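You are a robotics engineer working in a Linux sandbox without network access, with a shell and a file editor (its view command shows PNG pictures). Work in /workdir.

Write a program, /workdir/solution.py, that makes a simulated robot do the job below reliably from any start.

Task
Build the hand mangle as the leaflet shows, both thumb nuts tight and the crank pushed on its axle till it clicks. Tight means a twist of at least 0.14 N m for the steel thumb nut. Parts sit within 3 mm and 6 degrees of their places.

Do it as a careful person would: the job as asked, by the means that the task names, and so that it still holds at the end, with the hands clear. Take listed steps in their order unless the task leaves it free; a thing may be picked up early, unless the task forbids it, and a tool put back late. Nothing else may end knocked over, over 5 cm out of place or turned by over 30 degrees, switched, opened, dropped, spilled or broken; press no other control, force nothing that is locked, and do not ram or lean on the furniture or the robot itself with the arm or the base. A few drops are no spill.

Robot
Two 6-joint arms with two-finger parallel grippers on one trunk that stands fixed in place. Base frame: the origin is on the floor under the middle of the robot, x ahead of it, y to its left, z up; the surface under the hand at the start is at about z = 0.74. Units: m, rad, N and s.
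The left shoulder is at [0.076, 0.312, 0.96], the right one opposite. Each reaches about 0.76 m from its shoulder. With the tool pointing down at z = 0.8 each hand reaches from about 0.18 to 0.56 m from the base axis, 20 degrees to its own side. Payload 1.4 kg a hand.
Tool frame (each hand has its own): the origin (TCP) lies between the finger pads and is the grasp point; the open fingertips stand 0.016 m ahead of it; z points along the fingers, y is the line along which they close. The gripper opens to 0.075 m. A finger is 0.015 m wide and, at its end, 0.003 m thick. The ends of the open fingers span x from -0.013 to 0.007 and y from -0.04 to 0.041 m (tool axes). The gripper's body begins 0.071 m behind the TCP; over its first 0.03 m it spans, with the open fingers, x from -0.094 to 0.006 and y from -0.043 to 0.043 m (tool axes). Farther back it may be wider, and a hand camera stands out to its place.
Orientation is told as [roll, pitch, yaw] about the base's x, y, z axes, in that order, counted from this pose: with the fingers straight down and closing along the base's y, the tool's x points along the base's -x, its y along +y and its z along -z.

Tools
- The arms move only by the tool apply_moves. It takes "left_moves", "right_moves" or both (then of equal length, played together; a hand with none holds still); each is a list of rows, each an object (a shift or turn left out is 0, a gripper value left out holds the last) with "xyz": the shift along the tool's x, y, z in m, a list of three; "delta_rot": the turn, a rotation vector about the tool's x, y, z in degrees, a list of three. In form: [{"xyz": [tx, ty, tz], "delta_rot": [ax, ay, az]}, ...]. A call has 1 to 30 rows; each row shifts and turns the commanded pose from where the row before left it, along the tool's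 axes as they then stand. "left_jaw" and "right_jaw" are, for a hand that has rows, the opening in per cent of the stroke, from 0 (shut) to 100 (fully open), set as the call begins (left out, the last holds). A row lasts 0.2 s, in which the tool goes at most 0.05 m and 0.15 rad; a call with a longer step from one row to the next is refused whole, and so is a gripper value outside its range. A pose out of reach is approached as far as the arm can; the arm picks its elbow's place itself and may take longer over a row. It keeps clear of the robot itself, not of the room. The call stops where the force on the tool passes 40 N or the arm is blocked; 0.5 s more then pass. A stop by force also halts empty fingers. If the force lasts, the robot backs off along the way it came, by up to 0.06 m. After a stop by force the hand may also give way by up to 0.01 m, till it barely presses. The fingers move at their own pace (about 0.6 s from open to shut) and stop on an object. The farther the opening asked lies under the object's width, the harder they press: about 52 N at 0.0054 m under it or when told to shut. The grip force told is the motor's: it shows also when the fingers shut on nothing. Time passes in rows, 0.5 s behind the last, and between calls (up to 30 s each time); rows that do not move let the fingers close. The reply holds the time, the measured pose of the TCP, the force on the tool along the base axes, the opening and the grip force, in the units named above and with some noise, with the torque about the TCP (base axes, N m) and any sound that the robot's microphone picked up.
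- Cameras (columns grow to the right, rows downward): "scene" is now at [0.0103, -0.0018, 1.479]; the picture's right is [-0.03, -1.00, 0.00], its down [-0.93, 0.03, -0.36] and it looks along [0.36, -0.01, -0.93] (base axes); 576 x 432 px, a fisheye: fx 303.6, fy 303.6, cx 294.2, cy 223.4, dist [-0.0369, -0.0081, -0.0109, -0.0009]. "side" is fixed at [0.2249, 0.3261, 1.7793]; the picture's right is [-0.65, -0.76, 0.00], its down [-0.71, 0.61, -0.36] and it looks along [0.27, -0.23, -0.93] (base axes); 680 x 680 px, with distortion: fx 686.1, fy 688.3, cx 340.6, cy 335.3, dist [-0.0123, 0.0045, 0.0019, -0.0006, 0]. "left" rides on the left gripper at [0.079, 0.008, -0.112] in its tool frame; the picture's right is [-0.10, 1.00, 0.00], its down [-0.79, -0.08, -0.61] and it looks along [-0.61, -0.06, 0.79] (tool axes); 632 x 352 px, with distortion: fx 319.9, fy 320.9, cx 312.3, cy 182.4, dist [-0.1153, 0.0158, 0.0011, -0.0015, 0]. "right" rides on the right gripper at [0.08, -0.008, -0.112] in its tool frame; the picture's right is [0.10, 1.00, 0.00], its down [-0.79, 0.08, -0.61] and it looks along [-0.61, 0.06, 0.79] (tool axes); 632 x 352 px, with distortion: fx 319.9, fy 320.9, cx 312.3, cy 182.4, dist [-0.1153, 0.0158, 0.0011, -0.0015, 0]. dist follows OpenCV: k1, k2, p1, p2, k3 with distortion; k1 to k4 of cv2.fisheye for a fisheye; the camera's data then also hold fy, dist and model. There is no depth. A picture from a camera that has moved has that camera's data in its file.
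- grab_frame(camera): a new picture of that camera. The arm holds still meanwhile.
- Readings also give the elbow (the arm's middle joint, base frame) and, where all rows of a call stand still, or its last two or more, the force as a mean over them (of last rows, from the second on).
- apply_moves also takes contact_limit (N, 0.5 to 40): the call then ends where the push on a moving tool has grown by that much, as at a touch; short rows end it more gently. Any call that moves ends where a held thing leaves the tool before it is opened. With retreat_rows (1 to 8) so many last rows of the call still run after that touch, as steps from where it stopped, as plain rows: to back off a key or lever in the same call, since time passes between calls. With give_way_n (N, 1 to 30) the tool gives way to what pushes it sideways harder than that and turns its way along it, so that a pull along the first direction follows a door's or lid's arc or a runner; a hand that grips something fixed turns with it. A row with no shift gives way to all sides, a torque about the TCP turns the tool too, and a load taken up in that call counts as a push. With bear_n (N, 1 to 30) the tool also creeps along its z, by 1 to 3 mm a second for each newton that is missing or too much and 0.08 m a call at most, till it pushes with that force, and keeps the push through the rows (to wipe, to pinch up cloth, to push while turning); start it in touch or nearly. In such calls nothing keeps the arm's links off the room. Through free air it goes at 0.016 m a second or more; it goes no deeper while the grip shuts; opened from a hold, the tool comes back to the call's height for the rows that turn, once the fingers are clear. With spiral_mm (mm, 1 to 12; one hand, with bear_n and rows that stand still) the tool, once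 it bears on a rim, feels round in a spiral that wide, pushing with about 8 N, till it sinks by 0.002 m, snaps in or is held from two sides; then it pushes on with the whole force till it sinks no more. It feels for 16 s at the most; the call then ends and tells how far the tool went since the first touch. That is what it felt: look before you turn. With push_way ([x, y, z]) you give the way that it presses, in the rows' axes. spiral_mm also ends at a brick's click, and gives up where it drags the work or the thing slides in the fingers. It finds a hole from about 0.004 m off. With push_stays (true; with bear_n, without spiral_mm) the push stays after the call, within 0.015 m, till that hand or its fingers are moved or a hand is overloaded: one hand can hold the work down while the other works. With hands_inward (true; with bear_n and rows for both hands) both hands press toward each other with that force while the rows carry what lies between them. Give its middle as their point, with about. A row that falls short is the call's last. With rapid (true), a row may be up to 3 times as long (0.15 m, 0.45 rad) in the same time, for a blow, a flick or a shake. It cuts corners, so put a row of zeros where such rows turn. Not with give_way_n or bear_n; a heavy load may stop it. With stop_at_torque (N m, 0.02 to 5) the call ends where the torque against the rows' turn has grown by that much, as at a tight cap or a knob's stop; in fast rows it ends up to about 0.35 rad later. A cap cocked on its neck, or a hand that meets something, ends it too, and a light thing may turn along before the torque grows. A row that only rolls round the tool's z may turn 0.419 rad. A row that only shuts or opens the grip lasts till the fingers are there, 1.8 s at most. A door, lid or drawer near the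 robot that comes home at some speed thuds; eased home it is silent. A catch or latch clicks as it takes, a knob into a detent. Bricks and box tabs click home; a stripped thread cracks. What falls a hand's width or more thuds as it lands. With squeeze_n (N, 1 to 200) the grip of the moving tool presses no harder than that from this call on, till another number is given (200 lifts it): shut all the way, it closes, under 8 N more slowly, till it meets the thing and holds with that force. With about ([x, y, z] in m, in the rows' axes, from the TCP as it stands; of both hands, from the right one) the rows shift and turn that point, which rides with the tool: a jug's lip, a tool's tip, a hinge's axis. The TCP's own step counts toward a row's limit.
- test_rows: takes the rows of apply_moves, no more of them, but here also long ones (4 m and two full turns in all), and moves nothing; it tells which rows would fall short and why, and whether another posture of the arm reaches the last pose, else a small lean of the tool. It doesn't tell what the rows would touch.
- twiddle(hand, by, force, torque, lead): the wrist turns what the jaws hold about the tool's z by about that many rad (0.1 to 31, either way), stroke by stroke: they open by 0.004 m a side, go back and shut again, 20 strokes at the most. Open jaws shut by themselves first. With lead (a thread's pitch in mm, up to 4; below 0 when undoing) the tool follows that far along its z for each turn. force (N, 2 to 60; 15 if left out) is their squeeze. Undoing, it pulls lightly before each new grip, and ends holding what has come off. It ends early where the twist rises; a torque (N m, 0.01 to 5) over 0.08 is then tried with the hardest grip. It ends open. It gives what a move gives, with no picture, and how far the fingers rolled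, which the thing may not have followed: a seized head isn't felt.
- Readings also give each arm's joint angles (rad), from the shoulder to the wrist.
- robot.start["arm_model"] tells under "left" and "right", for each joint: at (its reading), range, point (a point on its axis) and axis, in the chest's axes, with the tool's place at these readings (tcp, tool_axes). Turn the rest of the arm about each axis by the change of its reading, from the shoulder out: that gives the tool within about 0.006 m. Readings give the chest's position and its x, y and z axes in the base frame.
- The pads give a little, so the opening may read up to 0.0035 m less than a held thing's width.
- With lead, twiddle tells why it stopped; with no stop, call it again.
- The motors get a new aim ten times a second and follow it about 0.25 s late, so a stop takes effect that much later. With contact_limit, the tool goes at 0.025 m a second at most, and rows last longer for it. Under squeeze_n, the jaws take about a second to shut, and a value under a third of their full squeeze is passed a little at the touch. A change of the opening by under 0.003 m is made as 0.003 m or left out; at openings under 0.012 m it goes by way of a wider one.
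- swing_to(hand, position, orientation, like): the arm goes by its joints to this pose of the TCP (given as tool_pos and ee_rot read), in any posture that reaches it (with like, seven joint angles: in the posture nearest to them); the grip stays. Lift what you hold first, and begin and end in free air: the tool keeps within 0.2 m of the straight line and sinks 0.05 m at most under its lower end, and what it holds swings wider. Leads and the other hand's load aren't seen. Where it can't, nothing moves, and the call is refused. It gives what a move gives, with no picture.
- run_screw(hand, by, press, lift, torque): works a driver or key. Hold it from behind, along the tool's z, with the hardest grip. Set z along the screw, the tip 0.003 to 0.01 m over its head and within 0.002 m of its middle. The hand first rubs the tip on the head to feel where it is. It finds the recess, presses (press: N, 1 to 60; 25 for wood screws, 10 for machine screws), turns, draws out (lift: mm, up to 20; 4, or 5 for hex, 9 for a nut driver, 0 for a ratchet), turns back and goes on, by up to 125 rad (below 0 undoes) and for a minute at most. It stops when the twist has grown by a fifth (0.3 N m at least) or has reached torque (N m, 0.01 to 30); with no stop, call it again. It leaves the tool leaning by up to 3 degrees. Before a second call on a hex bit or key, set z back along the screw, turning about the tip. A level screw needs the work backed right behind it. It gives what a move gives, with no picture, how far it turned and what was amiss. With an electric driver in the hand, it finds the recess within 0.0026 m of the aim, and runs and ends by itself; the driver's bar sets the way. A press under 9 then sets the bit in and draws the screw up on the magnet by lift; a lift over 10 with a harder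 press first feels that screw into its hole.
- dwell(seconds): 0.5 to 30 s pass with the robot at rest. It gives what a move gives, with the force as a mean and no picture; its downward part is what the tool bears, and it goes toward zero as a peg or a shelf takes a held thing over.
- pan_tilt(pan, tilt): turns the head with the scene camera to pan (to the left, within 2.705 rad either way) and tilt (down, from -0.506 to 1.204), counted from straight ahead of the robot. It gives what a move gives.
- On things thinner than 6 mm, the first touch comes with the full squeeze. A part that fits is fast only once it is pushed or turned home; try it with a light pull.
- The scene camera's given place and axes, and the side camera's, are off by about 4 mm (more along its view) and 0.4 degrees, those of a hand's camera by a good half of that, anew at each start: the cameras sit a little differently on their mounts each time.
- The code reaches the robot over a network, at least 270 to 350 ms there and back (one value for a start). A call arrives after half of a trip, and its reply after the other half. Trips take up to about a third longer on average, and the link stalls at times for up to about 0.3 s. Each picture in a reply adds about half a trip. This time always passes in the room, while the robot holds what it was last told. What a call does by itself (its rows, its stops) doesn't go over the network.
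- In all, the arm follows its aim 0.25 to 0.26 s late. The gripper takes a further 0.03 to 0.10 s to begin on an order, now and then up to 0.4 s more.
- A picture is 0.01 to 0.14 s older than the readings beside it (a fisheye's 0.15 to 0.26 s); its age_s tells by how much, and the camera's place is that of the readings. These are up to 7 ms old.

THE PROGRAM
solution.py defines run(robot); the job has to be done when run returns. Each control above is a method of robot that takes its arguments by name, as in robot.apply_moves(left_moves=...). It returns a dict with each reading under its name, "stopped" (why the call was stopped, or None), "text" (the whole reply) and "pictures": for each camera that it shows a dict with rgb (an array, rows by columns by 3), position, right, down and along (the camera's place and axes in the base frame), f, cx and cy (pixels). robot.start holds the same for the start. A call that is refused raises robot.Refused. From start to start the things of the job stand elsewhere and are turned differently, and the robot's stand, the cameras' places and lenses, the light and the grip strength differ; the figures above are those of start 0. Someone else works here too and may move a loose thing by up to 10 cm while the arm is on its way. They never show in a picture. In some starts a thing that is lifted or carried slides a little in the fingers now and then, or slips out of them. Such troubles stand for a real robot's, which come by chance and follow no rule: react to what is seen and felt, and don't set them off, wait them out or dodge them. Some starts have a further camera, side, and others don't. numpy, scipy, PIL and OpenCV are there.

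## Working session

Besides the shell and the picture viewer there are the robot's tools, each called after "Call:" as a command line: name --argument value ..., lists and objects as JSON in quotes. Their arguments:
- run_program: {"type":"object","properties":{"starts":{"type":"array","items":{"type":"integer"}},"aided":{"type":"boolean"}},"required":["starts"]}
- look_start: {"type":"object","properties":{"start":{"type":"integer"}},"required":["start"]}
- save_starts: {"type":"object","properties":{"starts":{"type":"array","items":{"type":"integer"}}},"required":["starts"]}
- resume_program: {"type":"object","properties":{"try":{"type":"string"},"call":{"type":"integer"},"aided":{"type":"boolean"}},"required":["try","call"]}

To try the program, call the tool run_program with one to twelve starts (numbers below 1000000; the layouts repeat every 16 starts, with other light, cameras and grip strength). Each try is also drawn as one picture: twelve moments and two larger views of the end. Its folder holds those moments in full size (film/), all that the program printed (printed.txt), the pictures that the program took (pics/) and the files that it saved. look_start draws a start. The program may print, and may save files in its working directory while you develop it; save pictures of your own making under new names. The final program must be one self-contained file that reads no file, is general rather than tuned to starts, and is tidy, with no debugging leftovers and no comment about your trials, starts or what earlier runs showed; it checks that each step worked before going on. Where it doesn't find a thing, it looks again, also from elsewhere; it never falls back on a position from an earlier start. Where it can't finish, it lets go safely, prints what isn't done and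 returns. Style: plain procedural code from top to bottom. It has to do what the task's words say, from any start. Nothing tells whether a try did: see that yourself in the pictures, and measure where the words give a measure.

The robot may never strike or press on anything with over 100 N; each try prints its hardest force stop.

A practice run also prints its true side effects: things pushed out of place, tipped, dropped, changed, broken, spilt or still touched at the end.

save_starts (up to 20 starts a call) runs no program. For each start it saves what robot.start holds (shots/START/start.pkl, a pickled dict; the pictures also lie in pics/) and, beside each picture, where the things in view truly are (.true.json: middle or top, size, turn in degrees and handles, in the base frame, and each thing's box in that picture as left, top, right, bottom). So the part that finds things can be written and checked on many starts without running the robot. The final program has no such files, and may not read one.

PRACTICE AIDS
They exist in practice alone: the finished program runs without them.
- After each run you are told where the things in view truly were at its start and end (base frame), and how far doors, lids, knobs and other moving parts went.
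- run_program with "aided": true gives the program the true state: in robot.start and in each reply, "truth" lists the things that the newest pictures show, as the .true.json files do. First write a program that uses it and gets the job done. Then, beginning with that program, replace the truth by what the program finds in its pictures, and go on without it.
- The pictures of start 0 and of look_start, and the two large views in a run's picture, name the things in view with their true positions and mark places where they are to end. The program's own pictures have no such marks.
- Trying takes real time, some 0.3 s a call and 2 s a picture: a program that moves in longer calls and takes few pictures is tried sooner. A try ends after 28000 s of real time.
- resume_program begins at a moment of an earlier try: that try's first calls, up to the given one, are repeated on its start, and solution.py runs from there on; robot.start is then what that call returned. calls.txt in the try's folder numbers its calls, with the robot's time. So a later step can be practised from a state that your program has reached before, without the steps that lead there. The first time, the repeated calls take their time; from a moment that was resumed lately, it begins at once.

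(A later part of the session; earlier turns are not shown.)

Call:
run_program --starts '[0,1,2,3,4,5,6,7,8,9,10]' --aided true

```text
start 0: the program ran to its end; ended at 2950 s after 1346 calls; force stops 0; side effects: mangle upper is still touched; mangle base is still touched; picture: runs/015_start0/film.png
truly, at the start (base frame, m): drip pan middle [0.595, -0.265, 0.76], turned 0.0 degrees; side frame middle [0.65, 0.265, 0.798], turned 0.0 degrees; lower bearing middle [0.524, 0.233, 0.76], turned 48.0 degrees; upper bearing middle [0.369, 0.231, 0.765], turned -175.0 degrees; rubber buffer middle [0.493, 0.109, 0.759], turned -171.0 degrees; side frame middle [0.575, 0.265, 0.798], turned 0.0 degrees; lower bearing middle [0.348, 0.11, 0.76], turned -114.0 degrees; upper bearing middle [0.441, 0.283, 0.765], turned 85.0 degrees; rubber buffer middle [0.464, -0.029, 0.759], turned 147.0 degrees; lower roller middle [0.53, 0.411, 0.768], turned -90.0 degrees; upper roller middle [0.519, 0.347, 0.768], turned -90.0 degrees; pressure bar middle [0.405, 0.06, 0.766], turned -90.0 degrees; feed apron middle [0.595, -0.185, 0.779], turned 0.0 degrees; steel thumb nut middle [0.384, -0.148, 0.759], turned 179.0 degrees; steel thumb nut middle [0.464, -0.326, 0.751], turned -114.0 degrees; mangle crank middle [0.458, -0.17, 0.763], turned -90.0 degrees
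truly, at the end (base frame, m): drip pan middle [0.429, 0.03, 0.782], turned 83.0 degrees; side frame middle [0.418, -0.066, 0.82], turned 83.0 degrees; lower bearing middle [0.418, -0.065, 0.804], turned 83.0 degrees; upper bearing middle [0.221, 0.214, 0.765], turned 179.0 degrees; rubber buffer middle [0.332, 0.081, 0.759], turned -177.0 degrees; side frame middle [0.443, 0.128, 0.82], turned -97.0 degrees; lower bearing middle [0.443, 0.127, 0.804], turned -97.0 degrees; upper bearing middle [0.298, 0.259, 0.765], turned 79.0 degrees; rubber buffer middle [0.289, -0.054, 0.759], turned 141.0 degrees; lower roller middle [0.431, 0.032, 0.815], turned 173.0 degrees; upper roller middle [0.43, 0.023, 0.862], turned -8.0 degrees; pressure bar middle [0.24, 0.041, 0.766], turned -96.0 degrees; feed apron middle [0.294, 0.035, 0.779], turned 84.0 degrees; steel thumb nut middle [0.309, -0.128, 0.759], turned 169.0 degrees; steel thumb nut middle [0.231, -0.28, 0.759], turned 91.0 degrees; mangle crank middle [0.269, -0.193, 0.763], turned -96.0 degrees

start 1: the program ran to its end; ended at 2794 s after 1223 calls; force stops 0; side effects: none; picture: runs/015_start1/film.png
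truly, at the start (base frame, m): drip pan middle [0.595, -0.365, 0.76], turned 0.0 degrees; side frame middle [0.65, 0.165, 0.798], turned 0.0 degrees; lower bearing middle [0.333, 0.089, 0.756], turned 104.0 degrees; upper bearing middle [0.524, 0.193, 0.765], turned 47.0 degrees; rubber buffer middle [0.428, -0.345, 0.759], turned 119.0 degrees; side frame middle [0.575, 0.165, 0.798], turned 0.0 degrees; lower bearing middle [0.484, 0.047, 0.76], turned -165.0 degrees; upper bearing middle [0.347, -0.155, 0.765], turned -168.0 degrees; rubber buffer middle [0.654, -0.435, 0.748], turned 138.0 degrees; lower roller middle [0.53, 0.311, 0.768], turned -90.0 degrees; upper roller middle [0.519, 0.247, 0.768], turned -90.0 degrees; pressure bar middle [0.405, -0.04, 0.766], turned -90.0 degrees; feed apron middle [0.592, -0.233, 0.779], turned 163.0 degrees; steel thumb nut middle [0.466, -0.399, 0.759], turned -27.0 degrees; steel thumb nut middle [0.428, -0.19, 0.759], turned -26.0 degrees; mangle crank middle [0.458, -0.27, 0.763], turned -90.0 degrees
truly, at the end (base frame, m): drip pan middle [0.429, 0.024, 0.782], turned 82.0 degrees; side frame middle [0.416, -0.071, 0.82], turned 81.0 degrees; lower bearing middle [0.444, 0.121, 0.804], turned -99.0 degrees; upper bearing middle [0.336, 0.149, 0.765], turned 96.0 degrees; rubber buffer middle [0.416, -0.072, 0.878], turned 61.0 degrees; side frame middle [0.445, 0.121, 0.82], turned -98.0 degrees; lower bearing middle [0.415, -0.071, 0.804], turned 81.0 degrees; upper bearing middle [0.416, -0.072, 0.865], turned 81.0 degrees; rubber buffer middle [0.445, 0.121, 0.875], turned -60.0 degrees; lower roller middle [0.43, 0.026, 0.815], turned 171.0 degrees; upper roller middle [0.429, 0.015, 0.849], turned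 -9.0 degrees; pressure bar middle [0.43, 0.025, 0.891], turned -98.0 degrees; feed apron middle [0.403, -0.176, 0.779], turned 156.0 degrees; steel thumb nut middle [0.399, -0.069, 0.909], turned -179.0 degrees; steel thumb nut middle [0.242, -0.105, 0.759], turned -31.0 degrees; mangle crank middle [0.265, -0.197, 0.763], turned -97.0 degrees

start 2: the program ran to its end; ended at 715 s after 360 calls; force stops 0; side effects: mangle buffer1 is still touched; picture: runs/015_start2/film.png
truly, at the start (base frame, m): drip pan middle [0.689, -0.38, 0.76], turned -26.0 degrees; side frame middle [0.65, 0.165, 0.798], turned 0.0 degrees; lower bearing middle [0.334, 0.143, 0.755], turned -99.0 degrees; upper bearing middle [0.329, -0.043, 0.758], turned 8.0 degrees; rubber buffer middle [0.477, 0.081, 0.759], turned -118.0 degrees; side frame middle [0.575, 0.165, 0.798], turned 0.0 degrees; lower bearing middle [0.355, 0.223, 0.76], turned -58.0 degrees; upper bearing middle [0.332, -0.092, 0.759], turned 53.0 degrees; rubber buffer middle [0.536, -0.414, 0.759], turned -135.0 degrees; lower roller middle [0.53, 0.311, 0.768], turned -90.0 degrees; upper roller middle [0.519, 0.247, 0.768], turned -90.0 degrees; pressure bar middle [0.405, -0.04, 0.766], turned -90.0 degrees; feed apron middle [0.595, -0.285, 0.779], turned 0.0 degrees; steel thumb nut middle [0.405, -0.342, 0.759], turned 61.0 degrees; steel thumb nut middle [0.328, -0.31, 0.752], turned 94.0 degrees; mangle crank middle [0.458, -0.27, 0.763], turned -90.0 degrees
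truly, at the end (base frame, m): drip pan middle [0.527, -0.361, 0.76], turned 0.0 degrees; side frame middle [0.65, 0.165, 0.798], turned 0.0 degrees; lower bearing middle [0.491, 0.154, 0.76], turned 180.0 degrees; upper bearing middle [0.396, 0.185, 0.765], turned 30.0 degrees; rubber buffer middle [0.477, 0.081, 0.759], turned -118.0 degrees; side frame middle [0.575, 0.165, 0.798], turned 0.0 degrees; lower bearing middle [0.355, 0.223, 0.76], turned -58.0 degrees; upper bearing middle [0.399, 0.118, 0.765], turned -1.0 degrees; rubber buffer middle [0.344, -0.191, 1.351], turned -58.0 degrees; lower roller middle [0.53, 0.311, 0.768], turned -90.0 degrees; upper roller middle [0.519, 0.247, 0.768], turned -90.0 degrees; pressure bar middle [0.405, -0.04, 0.766], turned -90.0 degrees; feed apron middle [0.49, -0.169, 0.779], turned 90.0 degrees; steel thumb nut middle [0.405, -0.342, 0.759], turned 61.0 degrees; steel thumb nut middle [0.396, -0.295, 0.764], turned 30.0 degrees; mangle crank middle [0.458, -0.27, 0.763], turned -90.0 degrees

start 3: the program ran to its end; ended at 1149 s after 387 calls; force stops 0; side effects: none; picture: runs/015_start3/film.png
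truly, at the start (base frame, m): drip pan middle [0.511, -0.351, 0.76], turned 99.0 degrees; side frame middle [0.6, 0.215, 0.798], turned 0.0 degrees; lower bearing middle [0.485, 0.204, 0.76], turned 82.0 degrees; upper bearing middle [0.422, 0.239, 0.765], turned -62.0 degrees; rubber buffer middle [0.296, 0.078, 0.759], turned 68.0 degrees; side frame middle [0.525, 0.215, 0.798], turned 0.0 degrees; lower bearing middle [0.312, 0.323, 0.76], turned -64.0 degrees; upper bearing middle [0.438, 0.067, 0.765], turned -130.0 degrees; rubber buffer middle [0.266, -0.149, 0.748], turned 68.0 degrees; lower roller middle [0.48, 0.361, 0.768], turned -90.0 degrees; upper roller middle [0.469, 0.297, 0.768], turned -90.0 degrees; pressure bar middle [0.355, 0.01, 0.766], turned -90.0 degrees; feed apron middle [0.642, -0.292, 0.779], turned 41.0 degrees; steel thumb nut middle [0.391, -0.349, 0.759], turned 50.0 degrees; steel thumb nut middle [0.47, -0.156, 0.759], turned -5.0 degrees; mangle crank middle [0.408, -0.22, 0.763], turned -90.0 degrees
truly, at the end (base frame, m): drip pan middle [0.511, -0.351, 0.76], turned 99.0 degrees; side frame middle [0.6, 0.215, 0.798], turned 0.0 degrees; lower bearing middle [0.485, 0.204, 0.76], turned 82.0 degrees; upper bearing middle [0.422, 0.239, 0.765], turned -62.0 degrees; rubber buffer middle [0.37, 0.174, 0.759], turned 39.0 degrees; side frame middle [0.525, 0.215, 0.798], turned 0.0 degrees; lower bearing middle [0.312, 0.323, 0.76], turned -64.0 degrees; upper bearing middle [0.438, 0.067, 0.765], turned -130.0 degrees; rubber buffer middle [0.342, -0.149, 0.759], turned 123.0 degrees; lower roller middle [0.48, 0.361, 0.768], turned -90.0 degrees; upper roller middle [0.469, 0.297, 0.768], turned -90.0 degrees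; pressure bar middle [0.355, 0.01, 0.766], turned -90.0 degrees; feed apron middle [0.642, -0.292, 0.779], turned 41.0 degrees; steel thumb nut middle [0.391, -0.349, 0.759], turned 50.0 degrees; steel thumb nut middle [0.47, -0.156, 0.759], turned -5.0 degrees; mangle crank middle [0.408, -0.22, 0.763], turned -90.0 degrees

start 4: the program ran to its end; ended at 2613 s after 1183 calls; force stops 1, the hardest at 41 N; side effects: none; picture: runs/015_start4/film.png
truly, at the start (base frame, m): drip pan middle [0.631, -0.392, 0.76], turned -172.0 degrees; side frame middle [0.6, 0.165, 0.798], turned 0.0 degrees; lower bearing middle [0.284, 0.057, 0.755], turned 144.0 degrees; upper bearing middle [0.313, 0.237, 0.765], turned 82.0 degrees; rubber buffer middle [0.428, -0.126, 0.759], turned 101.0 degrees; side frame middle [0.525, 0.165, 0.798], turned 0.0 degrees; lower bearing middle [0.426, 0.042, 0.76], turned 31.0 degrees; upper bearing middle [0.445, 0.198, 0.765], turned -170.0 degrees; rubber buffer middle [0.43, -0.429, 0.748], turned -16.0 degrees; lower roller middle [0.48, 0.311, 0.768], turned -90.0 degrees; upper roller middle [0.469, 0.247, 0.768], turned -90.0 degrees; pressure bar middle [0.355, -0.04, 0.766], turned -90.0 degrees; feed apron middle [0.624, -0.266, 0.779], turned 89.0 degrees; steel thumb nut middle [0.492, -0.188, 0.759], turned 94.0 degrees; steel thumb nut middle [0.297, -0.197, 0.759], turned 129.0 degrees; mangle crank middle [0.408, -0.27, 0.763], turned -90.0 degrees
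truly, at the end (base frame, m): drip pan middle [0.54, -0.029, 0.784], turned -90.0 degrees; side frame middle [0.54, -0.124, 0.82], turned 89.0 degrees; lower bearing middle [0.542, 0.07, 0.804], turned 89.0 degrees; upper bearing middle [0.542, 0.071, 0.865], turned 89.0 degrees; rubber buffer middle [0.542, 0.071, 0.878], turned 165.0 degrees; side frame middle [0.542, 0.07, 0.82], turned -91.0 degrees; lower bearing middle [0.54, -0.124, 0.804], turned -91.0 degrees; rubber buffer middle [0.54, -0.124, 0.877], turned 89.0 degrees; lower roller middle [0.541, -0.026, 0.815], turned 179.0 degrees; upper roller middle [0.541, -0.037, 0.849], turned -1.0 degrees; pressure bar middle [0.54, -0.028, 0.892], turned -90.0 degrees; feed apron middle [0.485, -0.026, 0.801], turned 90.0 degrees; steel thumb nut middle [0.404, -0.133, 0.759], turned -99.0 degrees; steel thumb nut middle [0.268, -0.743, 0.753], turned 94.0 degrees; mangle crank middle [0.542, -0.177, 0.819], turned 0.0 degrees; yellow t-shirt middle [0.567, -0.646, 0.766], its own corners (two of the hem, then the upper outer ends) [[0.585, -0.654, 0.741], [0.551, -0.596, 0.741], [0.529, -0.559, 0.745], [0.633, -0.719, 0.741]], the middle of its top edge [0.566, -0.531, 0.741], 24% lying open

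start 5: the program ran to its end; ended at 2552 s after 1056 calls; force stops 0; side effects: none; picture: runs/015_start5/film.png
truly, at the start (base frame, m): drip pan middle [0.607, -0.343, 0.76], turned 1.0 degrees; side frame middle [0.6, 0.215, 0.798], turned 0.0 degrees; lower bearing middle [0.393, 0.151, 0.76], turned 9.0 degrees; upper bearing middle [0.368, 0.224, 0.765], turned -7.0 degrees; rubber buffer middle [0.275, -0.304, 0.748], turned 91.0 degrees; side frame middle [0.525, 0.215, 0.798], turned 0.0 degrees; lower bearing middle [0.297, 0.051, 0.76], turned 176.0 degrees; upper bearing middle [0.27, 0.237, 0.754], turned 26.0 degrees; rubber buffer middle [0.377, -0.302, 0.759], turned 47.0 degrees; lower roller middle [0.48, 0.361, 0.768], turned -90.0 degrees; upper roller middle [0.469, 0.297, 0.768], turned -90.0 degrees; pressure bar middle [0.355, 0.01, 0.766], turned -90.0 degrees; feed apron middle [0.545, -0.235, 0.779], turned 0.0 degrees; steel thumb nut middle [0.284, -0.104, 0.751], turned -155.0 degrees; steel thumb nut middle [0.279, -0.167, 0.752], turned -88.0 degrees; mangle crank middle [0.408, -0.22, 0.763], turned -90.0 degrees
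truly, at the end (base frame, m): drip pan middle [0.54, 0.02, 0.782], turned 89.0 degrees; side frame middle [0.54, -0.078, 0.82], turned 90.0 degrees; lower bearing middle [0.541, 0.117, 0.804], turned 90.0 degrees; upper bearing middle [0.541, 0.117, 0.865], turned 90.0 degrees; rubber buffer middle [0.539, 0.117, 0.878], turned -142.0 degrees; side frame middle [0.541, 0.117, 0.82], turned -90.0 degrees; lower bearing middle [0.54, -0.077, 0.804], turned 90.0 degrees; upper bearing middle [0.541, -0.078, 0.865], turned 90.0 degrees; lower roller middle [0.54, 0.019, 0.815], turned 180.0 degrees; upper roller middle [0.541, 0.01, 0.849], turned 0.0 degrees; pressure bar middle [0.54, 0.02, 0.894], turned -90.0 degrees; feed apron middle [0.485, 0.02, 0.801], turned 90.0 degrees; steel thumb nut middle [0.558, 0.116, 0.915], turned -142.0 degrees; steel thumb nut middle [0.591, -0.161, 0.759], turned 78.0 degrees; mangle crank middle [0.542, -0.131, 0.819], turned 0.0 degrees; yellow t-shirt middle [0.567, -0.596, 0.766], its own corners (two of the hem, then the upper outer ends) [[0.585, -0.604, 0.741], [0.551, -0.546, 0.741], [0.529, -0.509, 0.745], [0.633, -0.669, 0.741]], the middle of its top edge [0.566, -0.481, 0.741], 24% lying open

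start 6: the program ran to its end; ended at 3258 s after 1049 calls; force stops 0; side effects: none; picture: runs/015_start6/film.png
truly, at the start (base frame, m): drip pan middle [0.642, -0.454, 0.76], turned -147.0 degrees; side frame middle [0.65, 0.115, 0.798], turned 0.0 degrees; lower bearing middle [0.473, -0.173, 0.76], turned -164.0 degrees; upper bearing middle [0.507, 0.137, 0.765], turned -89.0 degrees; rubber buffer middle [0.333, -0.316, 0.748], turned 129.0 degrees; side frame middle [0.575, 0.115, 0.798], turned 0.0 degrees; lower bearing middle [0.347, -0.033, 0.76], turned -88.0 degrees; upper bearing middle [0.464, -0.043, 0.765], turned 18.0 degrees; rubber buffer middle [0.517, -0.384, 0.759], turned -29.0 degrees; lower roller middle [0.53, 0.261, 0.768], turned -90.0 degrees; upper roller middle [0.519, 0.197, 0.768], turned -90.0 degrees; pressure bar middle [0.405, -0.09, 0.766], turned -90.0 degrees; feed apron middle [0.587, -0.29, 0.779], turned -9.0 degrees; steel thumb nut middle [0.407, -0.48, 0.752], turned 180.0 degrees; steel thumb nut middle [0.456, -0.451, 0.759], turned 175.0 degrees; mangle crank middle [0.458, -0.32, 0.763], turned -90.0 degrees
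truly, at the end (base frame, m): drip pan middle [0.417, 0.024, 0.782], turned -95.0 degrees; side frame middle [0.409, -0.073, 0.82], turned 85.0 degrees; lower bearing middle [0.424, 0.12, 0.804], turned -94.0 degrees; upper bearing middle [0.351, 0.249, 0.765], turned -95.0 degrees; rubber buffer middle [0.331, -0.3, 0.759], turned 117.0 degrees; side frame middle [0.424, 0.121, 0.82], turned -94.0 degrees; lower bearing middle [0.175, 0.096, 0.76], turned -94.0 degrees; upper bearing middle [0.29, 0.074, 0.765], turned 12.0 degrees; rubber buffer middle [0.304, -0.268, 0.759], turned -33.0 degrees; lower roller middle [0.387, 0.37, 0.768], turned -96.0 degrees; upper roller middle [0.369, 0.307, 0.768], turned -96.0 degrees; pressure bar middle [0.226, 0.033, 0.766], turned -96.0 degrees; feed apron middle [0.293, -0.134, 0.779], turned -6.0 degrees; steel thumb nut middle [0.441, 0.12, 0.909], turned -86.0 degrees; steel thumb nut middle [0.391, -0.071, 0.909], turned 178.0 degrees; mangle crank middle [0.255, -0.201, 0.763], turned -96.0 degrees

start 7: the program ran to its end; ended at 2189 s after 896 calls; force stops 1, the hardest at 41 N; side effects: none; picture: runs/015_start7/film.png
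truly, at the start (base frame, m): drip pan middle [0.545, -0.315, 0.76], turned 0.0 degrees; side frame middle [0.6, 0.215, 0.798], turned 0.0 degrees; lower bearing middle [0.415, 0.108, 0.76], turned -150.0 degrees; upper bearing middle [0.413, 0.063, 0.765], turned 91.0 degrees; rubber buffer middle [0.395, -0.128, 0.759], turned -1.0 degrees; side frame middle [0.525, 0.215, 0.798], turned 0.0 degrees; lower bearing middle [0.348, 0.195, 0.76], turned 12.0 degrees; upper bearing middle [0.298, -0.038, 0.765], turned -26.0 degrees; rubber buffer middle [0.341, -0.251, 0.759], turned 14.0 degrees; lower roller middle [0.48, 0.361, 0.768], turned -90.0 degrees; upper roller middle [0.469, 0.297, 0.768], turned -90.0 degrees; pressure bar middle [0.355, 0.01, 0.766], turned -90.0 degrees; feed apron middle [0.545, -0.235, 0.779], turned 0.0 degrees; steel thumb nut middle [0.381, -0.358, 0.759], turned 159.0 degrees; steel thumb nut middle [0.48, -0.183, 0.759], turned -69.0 degrees; mangle crank middle [0.408, -0.22, 0.763], turned -90.0 degrees
truly, at the end (base frame, m): drip pan middle [0.538, 0.021, 0.785], turned 89.0 degrees; side frame middle [0.536, -0.075, 0.82], turned 89.0 degrees; lower bearing middle [0.536, -0.075, 0.804], turned 89.0 degrees; upper bearing middle [0.536, -0.074, 0.865], turned 89.0 degrees; rubber buffer middle [0.539, 0.12, 0.878], turned 50.0 degrees; side frame middle [0.539, 0.12, 0.82], turned -91.0 degrees; lower bearing middle [0.539, 0.119, 0.804], turned 89.0 degrees; upper bearing middle [0.539, 0.12, 0.865], turned 89.0 degrees; rubber buffer middle [0.328, -0.245, 0.759], turned 13.0 degrees; lower roller middle [0.537, 0.022, 0.815], turned 179.0 degrees; upper roller middle [0.538, 0.012, 0.849], turned -1.0 degrees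; pressure bar middle [0.345, 0.017, 0.766], turned -95.0 degrees; feed apron middle [0.395, -0.109, 0.764], turned 79.0 degrees; steel thumb nut middle [0.413, -0.207, 0.762], turned 100.0 degrees; steel thumb nut middle [0.556, 0.12, 0.909], turned -153.0 degrees; mangle crank middle [0.542, -0.128, 0.82], turned -1.0 degrees

start 8: the program ran to its end; ended at 675 s after 283 calls; force stops 0; side effects: mangle pan is still touched; picture: runs/015_start8/film.png
truly, at the start (base frame, m): drip pan middle [0.556, -0.294, 0.76], turned -158.0 degrees; side frame middle [0.65, 0.265, 0.798], turned 0.0 degrees; lower bearing middle [0.348, 0.099, 0.76], turned 134.0 degrees; upper bearing middle [0.406, 0.241, 0.765], turned -85.0 degrees; rubber buffer middle [0.455, -0.025, 0.759], turned 176.0 degrees; side frame middle [0.575, 0.265, 0.798], turned 0.0 degrees; lower bearing middle [0.325, 0.222, 0.749], turned 100.0 degrees; upper bearing middle [0.332, 0.332, 0.759], turned -124.0 degrees; rubber buffer middle [0.352, -0.211, 0.759], turned -77.0 degrees; lower roller middle [0.53, 0.411, 0.768], turned -90.0 degrees; upper roller middle [0.519, 0.347, 0.768], turned -90.0 degrees; pressure bar middle [0.405, 0.06, 0.766], turned -90.0 degrees; feed apron middle [0.624, -0.125, 0.779], turned -23.0 degrees; steel thumb nut middle [0.329, 0.008, 0.748], turned -70.0 degrees; steel thumb nut middle [0.415, -0.274, 0.759], turned -76.0 degrees; mangle crank middle [0.458, -0.17, 0.763], turned -90.0 degrees
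truly, at the end (base frame, m): drip pan middle [0.43, 0.025, 0.785], turned -97.0 degrees; side frame middle [0.509, 0.214, 0.798], turned -6.0 degrees; lower bearing middle [0.215, -0.121, 0.76], turned 144.0 degrees; upper bearing middle [0.264, 0.217, 0.765], turned -91.0 degrees; rubber buffer middle [0.283, -0.052, 0.759], turned 170.0 degrees; side frame middle [0.435, 0.222, 0.798], turned -6.0 degrees; lower bearing middle [0.313, 0.19, 0.76], turned -7.0 degrees; upper bearing middle [0.321, 0.254, 0.765], turned -97.0 degrees; rubber buffer middle [0.258, -0.286, 0.759], turned -58.0 degrees; lower roller middle [0.406, 0.372, 0.768], turned -96.0 degrees; upper roller middle [0.388, 0.31, 0.768], turned -96.0 degrees; pressure bar middle [0.243, 0.038, 0.766], turned -96.0 degrees; feed apron middle [0.44, -0.171, 0.779], turned -30.0 degrees; steel thumb nut middle [0.309, -0.133, 0.759], turned -81.0 degrees; steel thumb nut middle [0.215, -0.295, 0.759], turned -82.0 degrees; mangle crank middle [0.272, -0.198, 0.763], turned -97.0 degrees

start 9: the program ran to its end; ended at 557 s after 305 calls; force stops 0; side effects: mangle high0 is still touched; picture: runs/015_start9/film.png
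truly, at the start (base frame, m): drip pan middle [0.514, -0.315, 0.76], turned -4.0 degrees; side frame middle [0.6, 0.215, 0.798], turned 0.0 degrees; lower bearing middle [0.31, 0.305, 0.76], turned -108.0 degrees; upper bearing middle [0.286, 0.18, 0.759], turned -90.0 degrees; rubber buffer middle [0.429, 0.055, 0.759], turned 114.0 degrees; side frame middle [0.525, 0.215, 0.798], turned 0.0 degrees; lower bearing middle [0.484, 0.209, 0.76], turned -121.0 degrees; upper bearing middle [0.296, 0.255, 0.765], turned -160.0 degrees; rubber buffer middle [0.279, -0.097, 0.748], turned -115.0 degrees; lower roller middle [0.48, 0.361, 0.768], turned -90.0 degrees; upper roller middle [0.469, 0.297, 0.768], turned -90.0 degrees; pressure bar middle [0.355, 0.01, 0.766], turned -90.0 degrees; feed apron middle [0.545, -0.235, 0.779], turned 0.0 degrees; steel thumb nut middle [0.433, -0.081, 0.759], turned -38.0 degrees; steel thumb nut middle [0.279, -0.352, 0.748], turned 99.0 degrees; mangle crank middle [0.408, -0.22, 0.763], turned -90.0 degrees
truly, at the end (base frame, m): drip pan middle [0.514, -0.315, 0.76], turned -4.0 degrees; side frame middle [0.6, 0.215, 0.798], turned 0.0 degrees; lower bearing middle [0.31, 0.305, 0.76], turned -108.0 degrees; upper bearing middle [0.307, -0.059, 0.934], turned -167.0 degrees; rubber buffer middle [0.429, 0.055, 0.759], turned 114.0 degrees; side frame middle [0.525, 0.215, 0.798], turned 0.0 degrees; lower bearing middle [0.484, 0.209, 0.76], turned -121.0 degrees; upper bearing middle [0.378, 0.235, 0.765], turned -89.0 degrees; rubber buffer middle [0.279, -0.097, 0.748], turned -115.0 degrees; lower roller middle [0.48, 0.361, 0.768], turned -90.0 degrees; upper roller middle [0.469, 0.297, 0.768], turned -90.0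 degrees; pressure bar middle [0.355, 0.01, 0.766], turned -90.0 degrees; feed apron middle [0.44, -0.152, 0.779], turned 0.0 degrees; steel thumb nut middle [0.433, -0.081, 0.759], turned -38.0 degrees; steel thumb nut middle [0.279, -0.352, 0.748], turned 99.0 degrees; mangle crank middle [0.408, -0.22, 0.763], turned -90.0 degrees

start 10: the program ran to its end; ended at 3114 s after 1318 calls; force stops 0; side effects: none; picture: runs/015_start10/film.png
truly, at the start (base frame, m): drip pan middle [0.565, -0.347, 0.76], turned 35.0 degrees; side frame middle [0.6, 0.215, 0.798], turned 0.0 degrees; lower bearing middle [0.435, -0.007, 0.76], turned 6.0 degrees; upper bearing middle [0.301, 0.137, 0.765], turned 3.0 degrees; rubber buffer middle [0.28, -0.071, 0.749], turned 97.0 degrees; side frame middle [0.525, 0.215, 0.798], turned 0.0 degrees; lower bearing middle [0.31, 0.328, 0.76], turned 13.0 degrees; upper bearing middle [0.299, -0.145, 0.765], turned 6.0 degrees; rubber buffer middle [0.275, 0.049, 0.748], turned 142.0 degrees; lower roller middle [0.48, 0.361, 0.768], turned -90.0 degrees; upper roller middle [0.469, 0.297, 0.768], turned -90.0 degrees; pressure bar middle [0.355, 0.01, 0.766], turned -90.0 degrees; feed apron middle [0.545, -0.235, 0.779], turned 0.0 degrees; steel thumb nut middle [0.282, -0.266, 0.751], turned 52.0 degrees; steel thumb nut middle [0.394, -0.329, 0.759], turned 18.0 degrees; mangle crank middle [0.408, -0.22, 0.763], turned -90.0 degrees
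truly, at the end (base frame, m): drip pan middle [0.551, 0.02, 0.782], turned 90.0 degrees; side frame middle [0.55, -0.076, 0.82], turned 90.0 degrees; lower bearing middle [0.55, -0.075, 0.804], turned -90.0 degrees; upper bearing middle [0.549, 0.119, 0.865], turned 90.0 degrees; rubber buffer middle [0.55, -0.076, 0.877], turned 53.0 degrees; side frame middle [0.549, 0.119, 0.82], turned -90.0 degrees; lower bearing middle [0.549, 0.119, 0.804], turned -90.0 degrees; upper bearing middle [0.55, -0.076, 0.865], turned -90.0 degrees; rubber buffer middle [0.55, 0.119, 0.878], turned -127.0 degrees; lower roller middle [0.55, 0.022, 0.815], turned -180.0 degrees; upper roller middle [0.549, 0.01, 0.849], turned 0.0 degrees; pressure bar middle [0.551, 0.022, 0.893], turned -90.0 degrees; feed apron middle [0.477, -0.297, 0.764], turned 6.0 degrees; steel thumb nut middle [0.35, -0.151, 0.759], turned -156.0 degrees; steel thumb nut middle [0.351, -0.277, 0.759], turned -118.0 degrees; mangle crank middle [0.491, -0.186, 0.763], turned 43.0 degrees
```

```bash
cd /workdir && cat dev/s.sh && for s in 0 1 2 3 4 5 6 7 8 9 10; do echo "== $s"; grep -h "GAVE\|FAILED\|OUT OF\|Traceback\|Error\|PRESS\|TIGHTEN\|MARK end\|DRAG" runs/015_start$s/say.txt | cut -c1-150; grep MARK runs/015_start$s/say.txt | tail -1; done
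```

```text
#!/bin/bash
# s.sh run start [from-call]
grep -v -E "haul|\] find .* True" /workdir/runs/$1_start$2/say.txt | awk -v a=${3:-0} '{n=substr($1,2)+0; if (n>=a) print}' | sed -E 's/np\.float64//g; s/array//g; s/ +/ /g; s/\[ /[/g; s/ \]/]/g' | cut -c1-200
== 0
[425 1143s] DRAG True 8.44750449381826 [ 427.5   30.9  750.3   -0.     0.  -101.2] [425.   30.1 751. ]
[1346 2950s] OUT OF TIME
[719 1794s] MARK step 6 real 2566 cpu 289 MB 333
== 1
[116 288s] DRAG True 6.851555401254386 [ 424.8   25.8  751.    -0.     0.  -117.3] [427.8  23.8 751. ]
[1181 2549s] GAVE UP 12
[1223 2794s] OUT OF TIME
[1214 2630s] MARK step 14 real 4764 cpu 168 MB 297
== 2
[360 715s] FAILED the work board could not be drawn within reach
== 3
[387 1148s] FAILED not all parts were found
== 4
[109 270s] DRAG True 6.750944629000042 [ 426.2   26.8  750.6    0.     0.  -108.3] [422.   29.1 751. ]
[948 2065s] GAVE UP 12
[1023 2252s] TIGHTEN nut_2 True true [-137.8 -105.1    8. ] yaw -106.0 tilt 0 est-true [118.5   9.2 158.4] true [ -1.   -0.2 142. ] yaw -97.0 tilt 1 e
[1034 2273s] TIGHTEN nut_2 True true [-137.8 -105.1    8. ] yaw -106.0 tilt 0 est-true [118.5   9.1 158.3] true [ -1.   -0.2 142. ] yaw -97.0 tilt 1 e
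[1144 2524s] PRESS False
[1180 2603s] DRAG True 5.408519556848534 [544.1 -30.8 750.1   0.    0.    1.9] [425.   29.1 751. ]
[1183 2613s] MARK end  real 4938 cpu 149 MB 274
[1183 2613s] MARK end  real 4938 cpu 149 MB 274
== 5
[224 613s] DRAG True 8.993922555363783 [ 428.    26.5  750.9   -0.     0.  -111.2] [431.   24.1 751. ]
[833 2012s] GAVE UP 13
[989 2402s] PRESS False
[1018 2464s] PRESS False
[1053 2542s] DRAG True 4.899612593837886 [537.5  23.5 751.1  -0.    0.   -2.7] [431.   24.1 751. ]
[1056 2552s] MARK end  real 4062 cpu 183 MB 326
[1056 2552s] MARK end  real 4062 cpu 183 MB 326
== 6
[231 533s] DRAG True 6.249833510237287 [ 426.2   27.3  750.2    0.     0.  -105.1] [416.   23.1 751. ]
[873 2547s] GAVE UP 4
[965 2837s] TIGHTEN nut_1 False true [-17.  -96.4 161. ] yaw 61.0 tilt 0 est-true [ 1.  -1.1 -1. ] true [-190.  -10.   15.] yaw -96.0 tilt 0 est-true 
[976 2938s] TIGHTEN nut_1 True true [-17.  -96.4 158. ] yaw 178.0 tilt 0 est-true [-1.   0.5 -0.2] true [-190.  -10.   15.] yaw -96.0 tilt 0 est-true 
[989 3036s] TIGHTEN nut_2 False true [ 17.9  97.3 161. ] yaw -117.0 tilt 0 est-true [-0.1 -0.9 -3.4] true [-190.  -10.   15.] yaw -96.0 tilt 0 est-tru
[1000 3130s] TIGHTEN nut_2 False true [ 14.7  99.  158. ] yaw -46.0 tilt 0 est-true [ 0.8 -2.3 -1.4] true [-190.  -10.   15.] yaw -96.0 tilt 0 est-tru
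[1012 3174s] TIGHTEN nut_1 True true [-15.  -96.2 158. ] yaw 178.0 tilt 0 est-true [-0.3 -0.3 -0.2] true [-190.  -10.   15.] yaw -96.0 tilt 0 est-true
[1037 3242s] GAVE UP 14
[1049 3258s] MARK end  real 3960 cpu 288 MB 232
[1049 3258s] MARK end  real 3960 cpu 288 MB 232
== 7
[126 312s] DRAG True 5.689418019424138 [ 424.9   26.5  751.8   -0.     0.  -109.3] [424.   25.1 751. ]
[535 1243s] GAVE UP 10
[685 1640s] TIGHTEN nut_1 False true [ 10.5 111.5 161. ] yaw 122.0 tilt 0 est-true [  5.8 -17.5  -4.2] true [-190.  -10.   15.] yaw -101.0 tilt 0 est-
[698 1673s] TIGHTEN nut_2 True true [ 10.5 111.5 161. ] yaw 122.0 tilt 0 est-true [ -28.7 -209.     2.7] true [-190.  -10.   15.] yaw -101.0 tilt 0 es
[710 1761s] TIGHTEN nut_1 False true [ 10.5 111.5 159. ] yaw -32.0 tilt 0 est-true [  5.9 -17.5  -3.9] true [-190.  -10.   15.] yaw -101.0 tilt 0 est-
[721 1799s] TIGHTEN nut_1 True true [ 10.5 111.5 158. ] yaw -159.0 tilt 0 est-true [  7.5 -13.2   3. ] true [-190.  -10.   15.] yaw -101.0 tilt 0 est-
[733 1829s] TIGHTEN nut_2 True true [ 10.5 111.5 158. ] yaw -159.0 tilt 0 est-true [ -29.  -208.7    5.4] true [-190.  -10.   15.] yaw -101.0 tilt 0 e
[733 1829s] GAVE UP 14
[792 1970s] PRESS False
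[896 2189s] MARK end  real 3786 cpu 159 MB 242
[896 2189s] MARK end  real 3786 cpu 159 MB 242
== 8
[216 535s] DRAG True 11.38042710638115 [ 430.2   28.3  750.1   -0.     0.  -113.5] [433.   28.1 751. ]
[263 646s] GAVE UP 0
[267 651s] GAVE UP 1
[271 657s] GAVE UP 12
[275 663s] GAVE UP 13
[279 669s] GAVE UP 14
[283 675s] MARK end  real 1338 cpu 102 MB 243
[283 675s] MARK end  real 1338 cpu 102 MB 243
== 9
[305 556s] FAILED the work board could not be drawn within reach
== 10
[249 659s] DRAG True 4.415350586644774 [ 423.6   27.3  750.4    0.     0.  -110.5] [423.   26.1 751. ]
[1051 2430s] GAVE UP 12
[1089 2498s] GAVE UP 13
[1093 2504s] GAVE UP 14
[1245 2950s] GAVE UP 15
[1315 3104s] DRAG True 6.739492569217415 [551.4  23.1 750.9  -0.   -0.    6.8] [423.   26.1 751. ]
[1318 3114s] MARK end  real 4702 cpu 299 MB 336
[1318 3114s] MARK end  real 4702 cpu 299 MB 336
```

```bash
cd /workdir && cat dev/t_k.py dev/t_n.py dev/t_w.py dev/logs.py; cp -r src /tmp/src_015
```

```text
"""list the calls of a run: t_k.py run start first last"""
import sys,numpy as np,sol,logs
np.set_printoptions(precision=1,suppress=True,linewidth=200)
L=logs.read(sys.argv[1],sys.argv[2]);a,b=int(sys.argv[3]),int(sys.argv[4])
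for r in L:
    if r['kind']=='picture': logs.restore(r['state'])
    if not a<=r['call']<=b: continue
    if r['kind']=='move':
        R=r['reply'];hs=[k[:-6] for k in r['rows']] or [r['options'].get('hand','left')]
        s=f"{r['call']:3d} {r['time']:6.1f} {r['name'][:5]} "
        for h in hs:
            q=sol.inverse(h,sol.read_tool(R,h))[0]
            if sol.arms: sol.arms[h]['q']=q;sol.arms[h]['aim']=r['aims'][h];p=sol.tool(h)[:3,3]*1e3
            else: p=0
            s+=f"{h[0]} n{len(r['rows'].get(h+'_moves',[]))} p{p} lag{((q-r['aims'][h])*1e3).round().astype(int)} F{np.array(R[h+'_contact_force'])} o{R[h+'_opening']*1e3:.1f} g{R[h+'_gripper_force']:.0f} "
        print(s,{k:(round(v,1) if isinstance(v,float) else v) for k,v in r['options'].items() if k not in('like','position','orientation')} or '',R['stopped'] or '')
    elif r['kind']=='picture': print(f"{r['call']:3d} {r['time']:6.1f} PIC",r['camera'])
"""overlay sheet of logged pictures: t_n.py run start call[,call..] [zoom] [box] - belief as it was after the picture"""
import sys,numpy as np,sol,logs,draw,copy
L=logs.read(sys.argv[1],sys.argv[2]);calls=[int(c) for c in sys.argv[3].split(',')];z=float(sys.argv[4]) if len(sys.argv)>4 else 1
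box=eval(sys.argv[5]) if len(sys.argv)>5 else None
P=[r for r in L if r['kind']=='picture'];ims=[]
for c in calls:
    r=[r for r in P if r['call']>=c][0];logs.restore(r['state']);sol.album.clear()
    pic=sol.look(logs.Tape(r),r['camera']) if r['camera']!='scene' else sol.digest(sol.take_picture(logs.Tape(r),'scene'))
    print(r['call'],round(pic['match'],2),{k:(round(float(m),2),round(a)) for k,(m,a) in pic['matches'].items()})
    ims.append(draw.label(draw.overlay(pic,z,box=box),str(r['call'])))
draw.sheet(ims,max(1,min(len(ims),int(1300/ims[0].shape[1]))))
"""crops round a true board point in all hand pictures of a run up to a call: t_w.py run start x,y,z lastcall [half]"""
import sys,numpy as np,sol,logs,draw,cv2
from sol import *
L=logs.read(sys.argv[1],sys.argv[2]);p=np.array(eval(sys.argv[3]))*1e-3;h=int(sys.argv[5]) if len(sys.argv)>5 else 36
a,b=([0]+[int(c) for c in sys.argv[4].split('-')])[-2:]
ims=[]
for r in L:
    if r['kind']=='picture' and r['camera']!='scene' and a<=r['call']<=b:
        logs.restore(r['state']);pic=take_picture(logs.Tape(r),r['camera']);digest(pic)
        C=move(inv(camera(pic)),p)
        if in_picture(pic,C,5):
            u,v=project(pic,C).round().astype(int);im=np.pad(pic['rgb'][...,::-1],((h,h),(h,h),(0,0)))[v:v+2*h,u:u+2*h]
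            ims.append(draw.label(cv2.resize(im,(216,216),interpolation=cv2.INTER_CUBIC),f"{r['call']} d{np.linalg.norm(C):.2f}"))
draw.sheet(ims[:18],6)
import pickle,glob,numpy as np,copy
import sol
def read(run,start):
    out=[]
    with open(glob.glob(f'/workdir/runs/{int(run):03d}_start{start}*/log.pkl')[0],'rb') as f:
        while True:
            try: out.append(pickle.load(f))
            except (EOFError,pickle.UnpicklingError): return out
def restore(state):
    for k,v in copy.deepcopy(state).items():
        d=getattr(sol,k);d.clear();d.update(v)
class Tape:
    """hands recorded pictures to take_picture"""
    def __init__(s,rec=None): s.rec=rec
    def grab_frame(s,camera): return s.rec['reply']
    def pan_tilt(s,**k): return s.last
    def dwell(s,**k): return s.last
def replay(L):
    """re-runs the belief over a survey log; yields each hand picture before it is digested"""
    sol.begin(L[0]['reply']);tape=Tape()
    for rec in L[1:]:
        if rec['kind']=='move':
            sol.note(rec['reply']);tape.last=rec['reply']
            for h,a in rec['aims'].items(): sol.arms[h]['aim']=a
        elif rec['kind']=='picture':
            tape.rec=rec
            if rec['camera']=='scene': sol.find_board(tape)
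            else: yield sol.take_picture(tape,rec['camera'])
NAMES={'drip pan':'pan','side frame':'frame','lower bearing':'lower_bearing','upper bearing':'upper_bearing','rubber buffer':'buffer','lower roller':'lower_roller','upper roller':'upper_roller','pressure bar':'bar','feed apron':'apron','steel thumb nut':'nut','mangle crank':'crank'}
def layout(s):
    """true middles on the board at the start: (kind, middle, yaw, tilt), and the board origin"""
    import json
    out=[]
    for f in glob.glob(f'/workdir/shots/{s%16}/pics/*.true.json'):
        for t in json.load(open(f))['things']:
            if t['name'] in NAMES and not any(o['centre']==t['centre'] for o in out): out.append(t)
    o=np.array([t['centre'] for t in out if t['name']=='pressure bar'][0])+[.19,.01,-.015]
    return [(NAMES[t['name']],np.array(t['centre'])-o,t['yaw'],t['tilt']) for t in out],o
```

```bash
cd /workdir && ls -l --time-style=full-iso runs/015_start*/say.txt | awk '{print $7,$9}'; dev/s.sh 015 2 | tail -42 | cut -c1-180; echo; dev/s.sh 015 9 | tail -32 | cut -c1-180
```

```text
10:56:28.152366923 runs/015_start0/say.txt
10:59:27.908217045 runs/015_start1/say.txt
10:50:33.568349972 runs/015_start10/say.txt
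09:50:53.372667098 runs/015_start2/say.txt
09:55:00.164190614 runs/015_start3/say.txt
10:53:45.913218543 runs/015_start4/say.txt
10:39:56.893238939 runs/015_start5/say.txt
10:37:51.934532816 runs/015_start6/say.txt
10:34:32.752304039 runs/015_start7/say.txt
09:53:46.232864249 runs/015_start8/say.txt
09:47:14.167792678 runs/015_start9/say.txt
[280 595s] Stopped in lay_down out of reach
[282 598s] Stopped in lay_down out of reach
[284 601s] Stopped in lay_down out of reach
[286 604s] Stopped in lay_down out of reach
[288 607s] Stopped in lay_down out of reach
[290 610s] Stopped in lay_down out of reach
[292 613s] Stopped in lay_down out of reach
[294 616s] Stopped in lay_down out of reach
[296 619s] Stopped in lay_down out of reach
[298 622s] Stopped in lay_down out of reach
[300 625s] Stopped in lay_down out of reach
[302 628s] Stopped in lay_down out of reach
[304 631s] Stopped in lay_down out of reach
[306 634s] Stopped in lay_down out of reach
[308 637s] Stopped in lay_down out of reach
[310 640s] Stopped in lay_down out of reach
[312 643s] Stopped in lay_down out of reach
[314 646s] Stopped in lay_down out of reach
[316 649s] Stopped in lay_down out of reach
[318 652s] Stopped in lay_down out of reach
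[320 655s] Stopped in lay_down out of reach
[322 658s] Stopped in lay_down out of reach
[324 661s] Stopped in lay_down out of reach
[326 664s] Stopped in lay_down out of reach
[328 667s] Stopped in lay_down out of reach
[330 670s] Stopped in lay_down out of reach
[332 673s] Stopped in lay_down out of reach
[334 676s] Stopped in lay_down out of reach
[336 679s] Stopped in lay_down out of reach
[338 682s] Stopped in lay_down out of reach
[340 685s] Stopped in lay_down out of reach
[342 688s] Stopped in lay_down out of reach
[344 691s] Stopped in lay_down out of reach
[346 694s] Stopped in lay_down out of reach
[348 697s] Stopped in lay_down out of reach
[350 700s] Stopped in lay_down out of reach
[352 703s] Stopped in lay_down out of reach
[354 706s] Stopped in lay_down out of reach
[356 709s] Stopped in lay_down out of reach
[358 712s] Stopped in lay_down out of reach
[360 715s] Stopped in lay_down out of reach
[360 715s] FAILED the work board could not be drawn within reach

[245 466s] Stopped in lay_down out of reach
[247 469s] Stopped in lay_down out of reach
[249 472s] Stopped in lay_down out of reach
[251 475s] Stopped in lay_down out of reach
[253 478s] Stopped in lay_down out of reach
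[255 481s] Stopped in lay_down out of reach
[257 484s] Stopped in lay_down out of reach
[259 487s] Stopped in lay_down out of reach
[261 490s] Stopped in lay_down out of reach
[263 493s] Stopped in lay_down out of reach
[265 496s] Stopped in lay_down out of reach
[267 499s] Stopped in lay_down out of reach
[269 502s] Stopped in lay_down out of reach
[271 505s] Stopped in lay_down out of reach
[273 508s] Stopped in lay_down out of reach
[275 511s] Stopped in lay_down out of reach
[277 514s] Stopped in lay_down out of reach
[279 517s] Stopped in lay_down out of reach
[281 520s] Stopped in lay_down out of reach
[283 523s] Stopped in lay_down out of reach
[285 526s] Stopped in lay_down out of reach
[287 529s] Stopped in lay_down out of reach
[289 532s] Stopped in lay_down out of reach
[291 535s] Stopped in lay_down out of reach
[293 538s] Stopped in lay_down out of reach
[295 541s] Stopped in lay_down out of reach
[297 544s] Stopped in lay_down out of reach
[299 547s] Stopped in lay_down out of reach
[301 550s] Stopped in lay_down out of reach
[303 553s] Stopped in lay_down out of reach
[305 556s] Stopped in lay_down out of reach
[305 556s] FAILED the work board could not be drawn within reach
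```

```bash
cd /workdir && sed -i 's/| cut -c1-200/| uniq -f2 | cut -c1-200/' dev/s.sh; dev/s.sh 015 2 | tail -22 | cut -c1-180; echo; dev/s.sh 015 9 | tail -12 | cut -c1-180; echo; dev/s.sh 015 8 200 | cut -c1-180 | head -24
```

```text
[118 316s] pick True o 23.4
[120 320s] retrace nut_2 [7.3 8.5]
[126 330s] laid [-199.7 -266.7 12.] true [-200. -267. 13.] yaw 27.0 tilt 90 est-true [0.3 0.3 -1.]
[126 330s] STAGE nut_2 [-199.7 -266.7 12.] up [-1. -0. -0.] ('right', 4.8, ([-195.8, -273.4, 12.]), ([-1., 0., 0.]), 10, 10)
[132 344s] pick True o 23.4
[140 356s] laid [-199.7 -265.1 12.] true [-199. -264. 13.] yaw 30.0 tilt 90 est-true [-0.7 -1.1 -1.]
[140 356s] STAGE nut_2 [-199.7 -265.1 12.] up [-1. -0. -0.] ('right', 4.8, ([-195.8, -273.4, 12.]), ([-1., 0., 0.]), 10, 10)
[146 370s] pick True o 23.8
[154 382s] laid [-200.6 -265.8 12.] true [-201. -266. 13.] yaw 29.0 tilt 90 est-true [0.4 0.2 -1.]
[154 382s] STAGE nut_2 [-200.6 -265.8 12.] up [-1. -0. 0.] ('right', 4.8, ([-195.8, -273.4, 12.]), ([-1., 0., 0.]), 10, 10)
[161 400s] pick True o 23.8
[169 412s] retrace nut_2 [8.2 8.7]
[169 412s] laid [-195.8 -262.9 12.] true [-196. -262. 13.] yaw 30.0 tilt 90 est-true [0.2 -0.9 -1.]
[169 412s] STAGE nut_2 [-195.8 -262.9 12.] up [-1. -0. -0.] ('right', 4.8, ([-195.8, -273.4, 12.]), ([-1., 0., 0.]), 9, 10)
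[175 426s] pick True o 23.4
[183 438s] laid [-199.6 -265.1 12.] true [-199. -265. 13.] yaw 30.0 tilt 90 est-true [-0.6 -0.1 -1.]
[183 438s] STAGE buffer_2 [-59.2 -384.5 8.] up [-0. 0. 1.] ('right', 6.5, ([-40., -170., 0.]), ([0., 0., 1.]), 20, 20)
[186 446s] retrace pan [7.6 4.2]
[190 460s] pick True o 15.0
[192 463s] retrace buffer_2 [7.5 5.8]
[192 463s] Stopped in lay_down out of reach
[360 715s] FAILED the work board could not be drawn within reach

[31 60s] STAGE apron [-0.3 -255.4 27.9] up [0. 0. 1.] ('right', 6.4, ([-104., -170., 0.]), ([0., 0., 1.]), 10, 10)
[39 111s] pick True o 38.9
[47 124s] laid [-105.5 -171.4 27.8] true [-105. -172. 28.] yaw 0.0 tilt 0 est-true [-0.5 0.6 -0.2]
[47 124s] STAGE upper_bearing_1 [-249.5 234.7 13.9] up [-0. 0. 1.] ('left', 6.5, ([-168., 214., 0.]), ([0., 0., 1.]), 0, 0)
[54 149s] pick True o 25.1
[62 163s] laid [-168. 214.5 13.9] true [-167. 215. 14.] yaw -89.0 tilt 0 est-true [-1. -0.5 -0.1]
[62 163s] STAGE upper_bearing_2 [-259.8 160.2 7.6] up [-0.8 -0. 0.6] ('right', 6.0, ([-136., 150., 0.]), ([0., 0., 1.]), 0, 50)
[72 197s] pick True o 25.4
[75 205s] retrace upper_bearing_2 [7.9 7.9]
[76 210s] Stopped in lay_down off course
[79 214s] Stopped in lay_down out of reach
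[305 556s] FAILED the work board could not be drawn within reach

[216 535s] DRAG True 11.38042710638115 [430.2 28.3 750.1 -0. 0. -113.5] [433. 28.1 751.]
[217 535s] MARK step 0 real 1118 cpu 93 MB 241
[217 535s] PLAN 0 pan right score 1.02 w 56 drop 0.003 lean 10 10
[224 556s] pick True o 55.5
[225 562s] vantage left 14.9
[229 569s] retrace pan [8.5 11.]
[234 581s] retrace pan [8.6 12.]
[238 589s] retrace pan [9. 11.5]
[242 598s] retrace pan [8.5 12.]
[242 598s] lined [0. 0. 0.] [-1. -0. 11.1] 1.0 [0.56, 0.6] true [-0.9 -1.2 43.] yaw -96.0 tilt 1 est-true [-0. 1.5 -0.9]
[245 606s] sink 1.9 [-3.5 -2.4 0.5] 4.5
[250 610s] retrace pan [8.2 12.5]
[250 610s] vantage left 15.8
[250 610s] vantage right 15.8
[254 623s] retrace pan [7.8 12.5]
[254 623s] vantage left 16.4
[254 623s] vantage right 16.4
[256 628s] retrace pan [7.9 13.]
[256 628s] does not sit pan 7.6 [-1.6 -3.6 32.9] true [-3.7 -3.5 34.] yaw -97.0 tilt 5 est-true [2. -0.2 -1.1]
[256 628s] RELEASE pan False False true [-3.7 -3.5 34.] yaw -97.0 tilt 5 est-true [2. -0.2 -1.1]
[256 628s] PLAN 0 pan right score 0.66 w 56 drop 0.003 lean 6 0
[259 636s] retrace pan [9. 12.5]
[261 643s] Stopped in pick out of reach
[262 644s] Stopped in free_hands out of reach
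```

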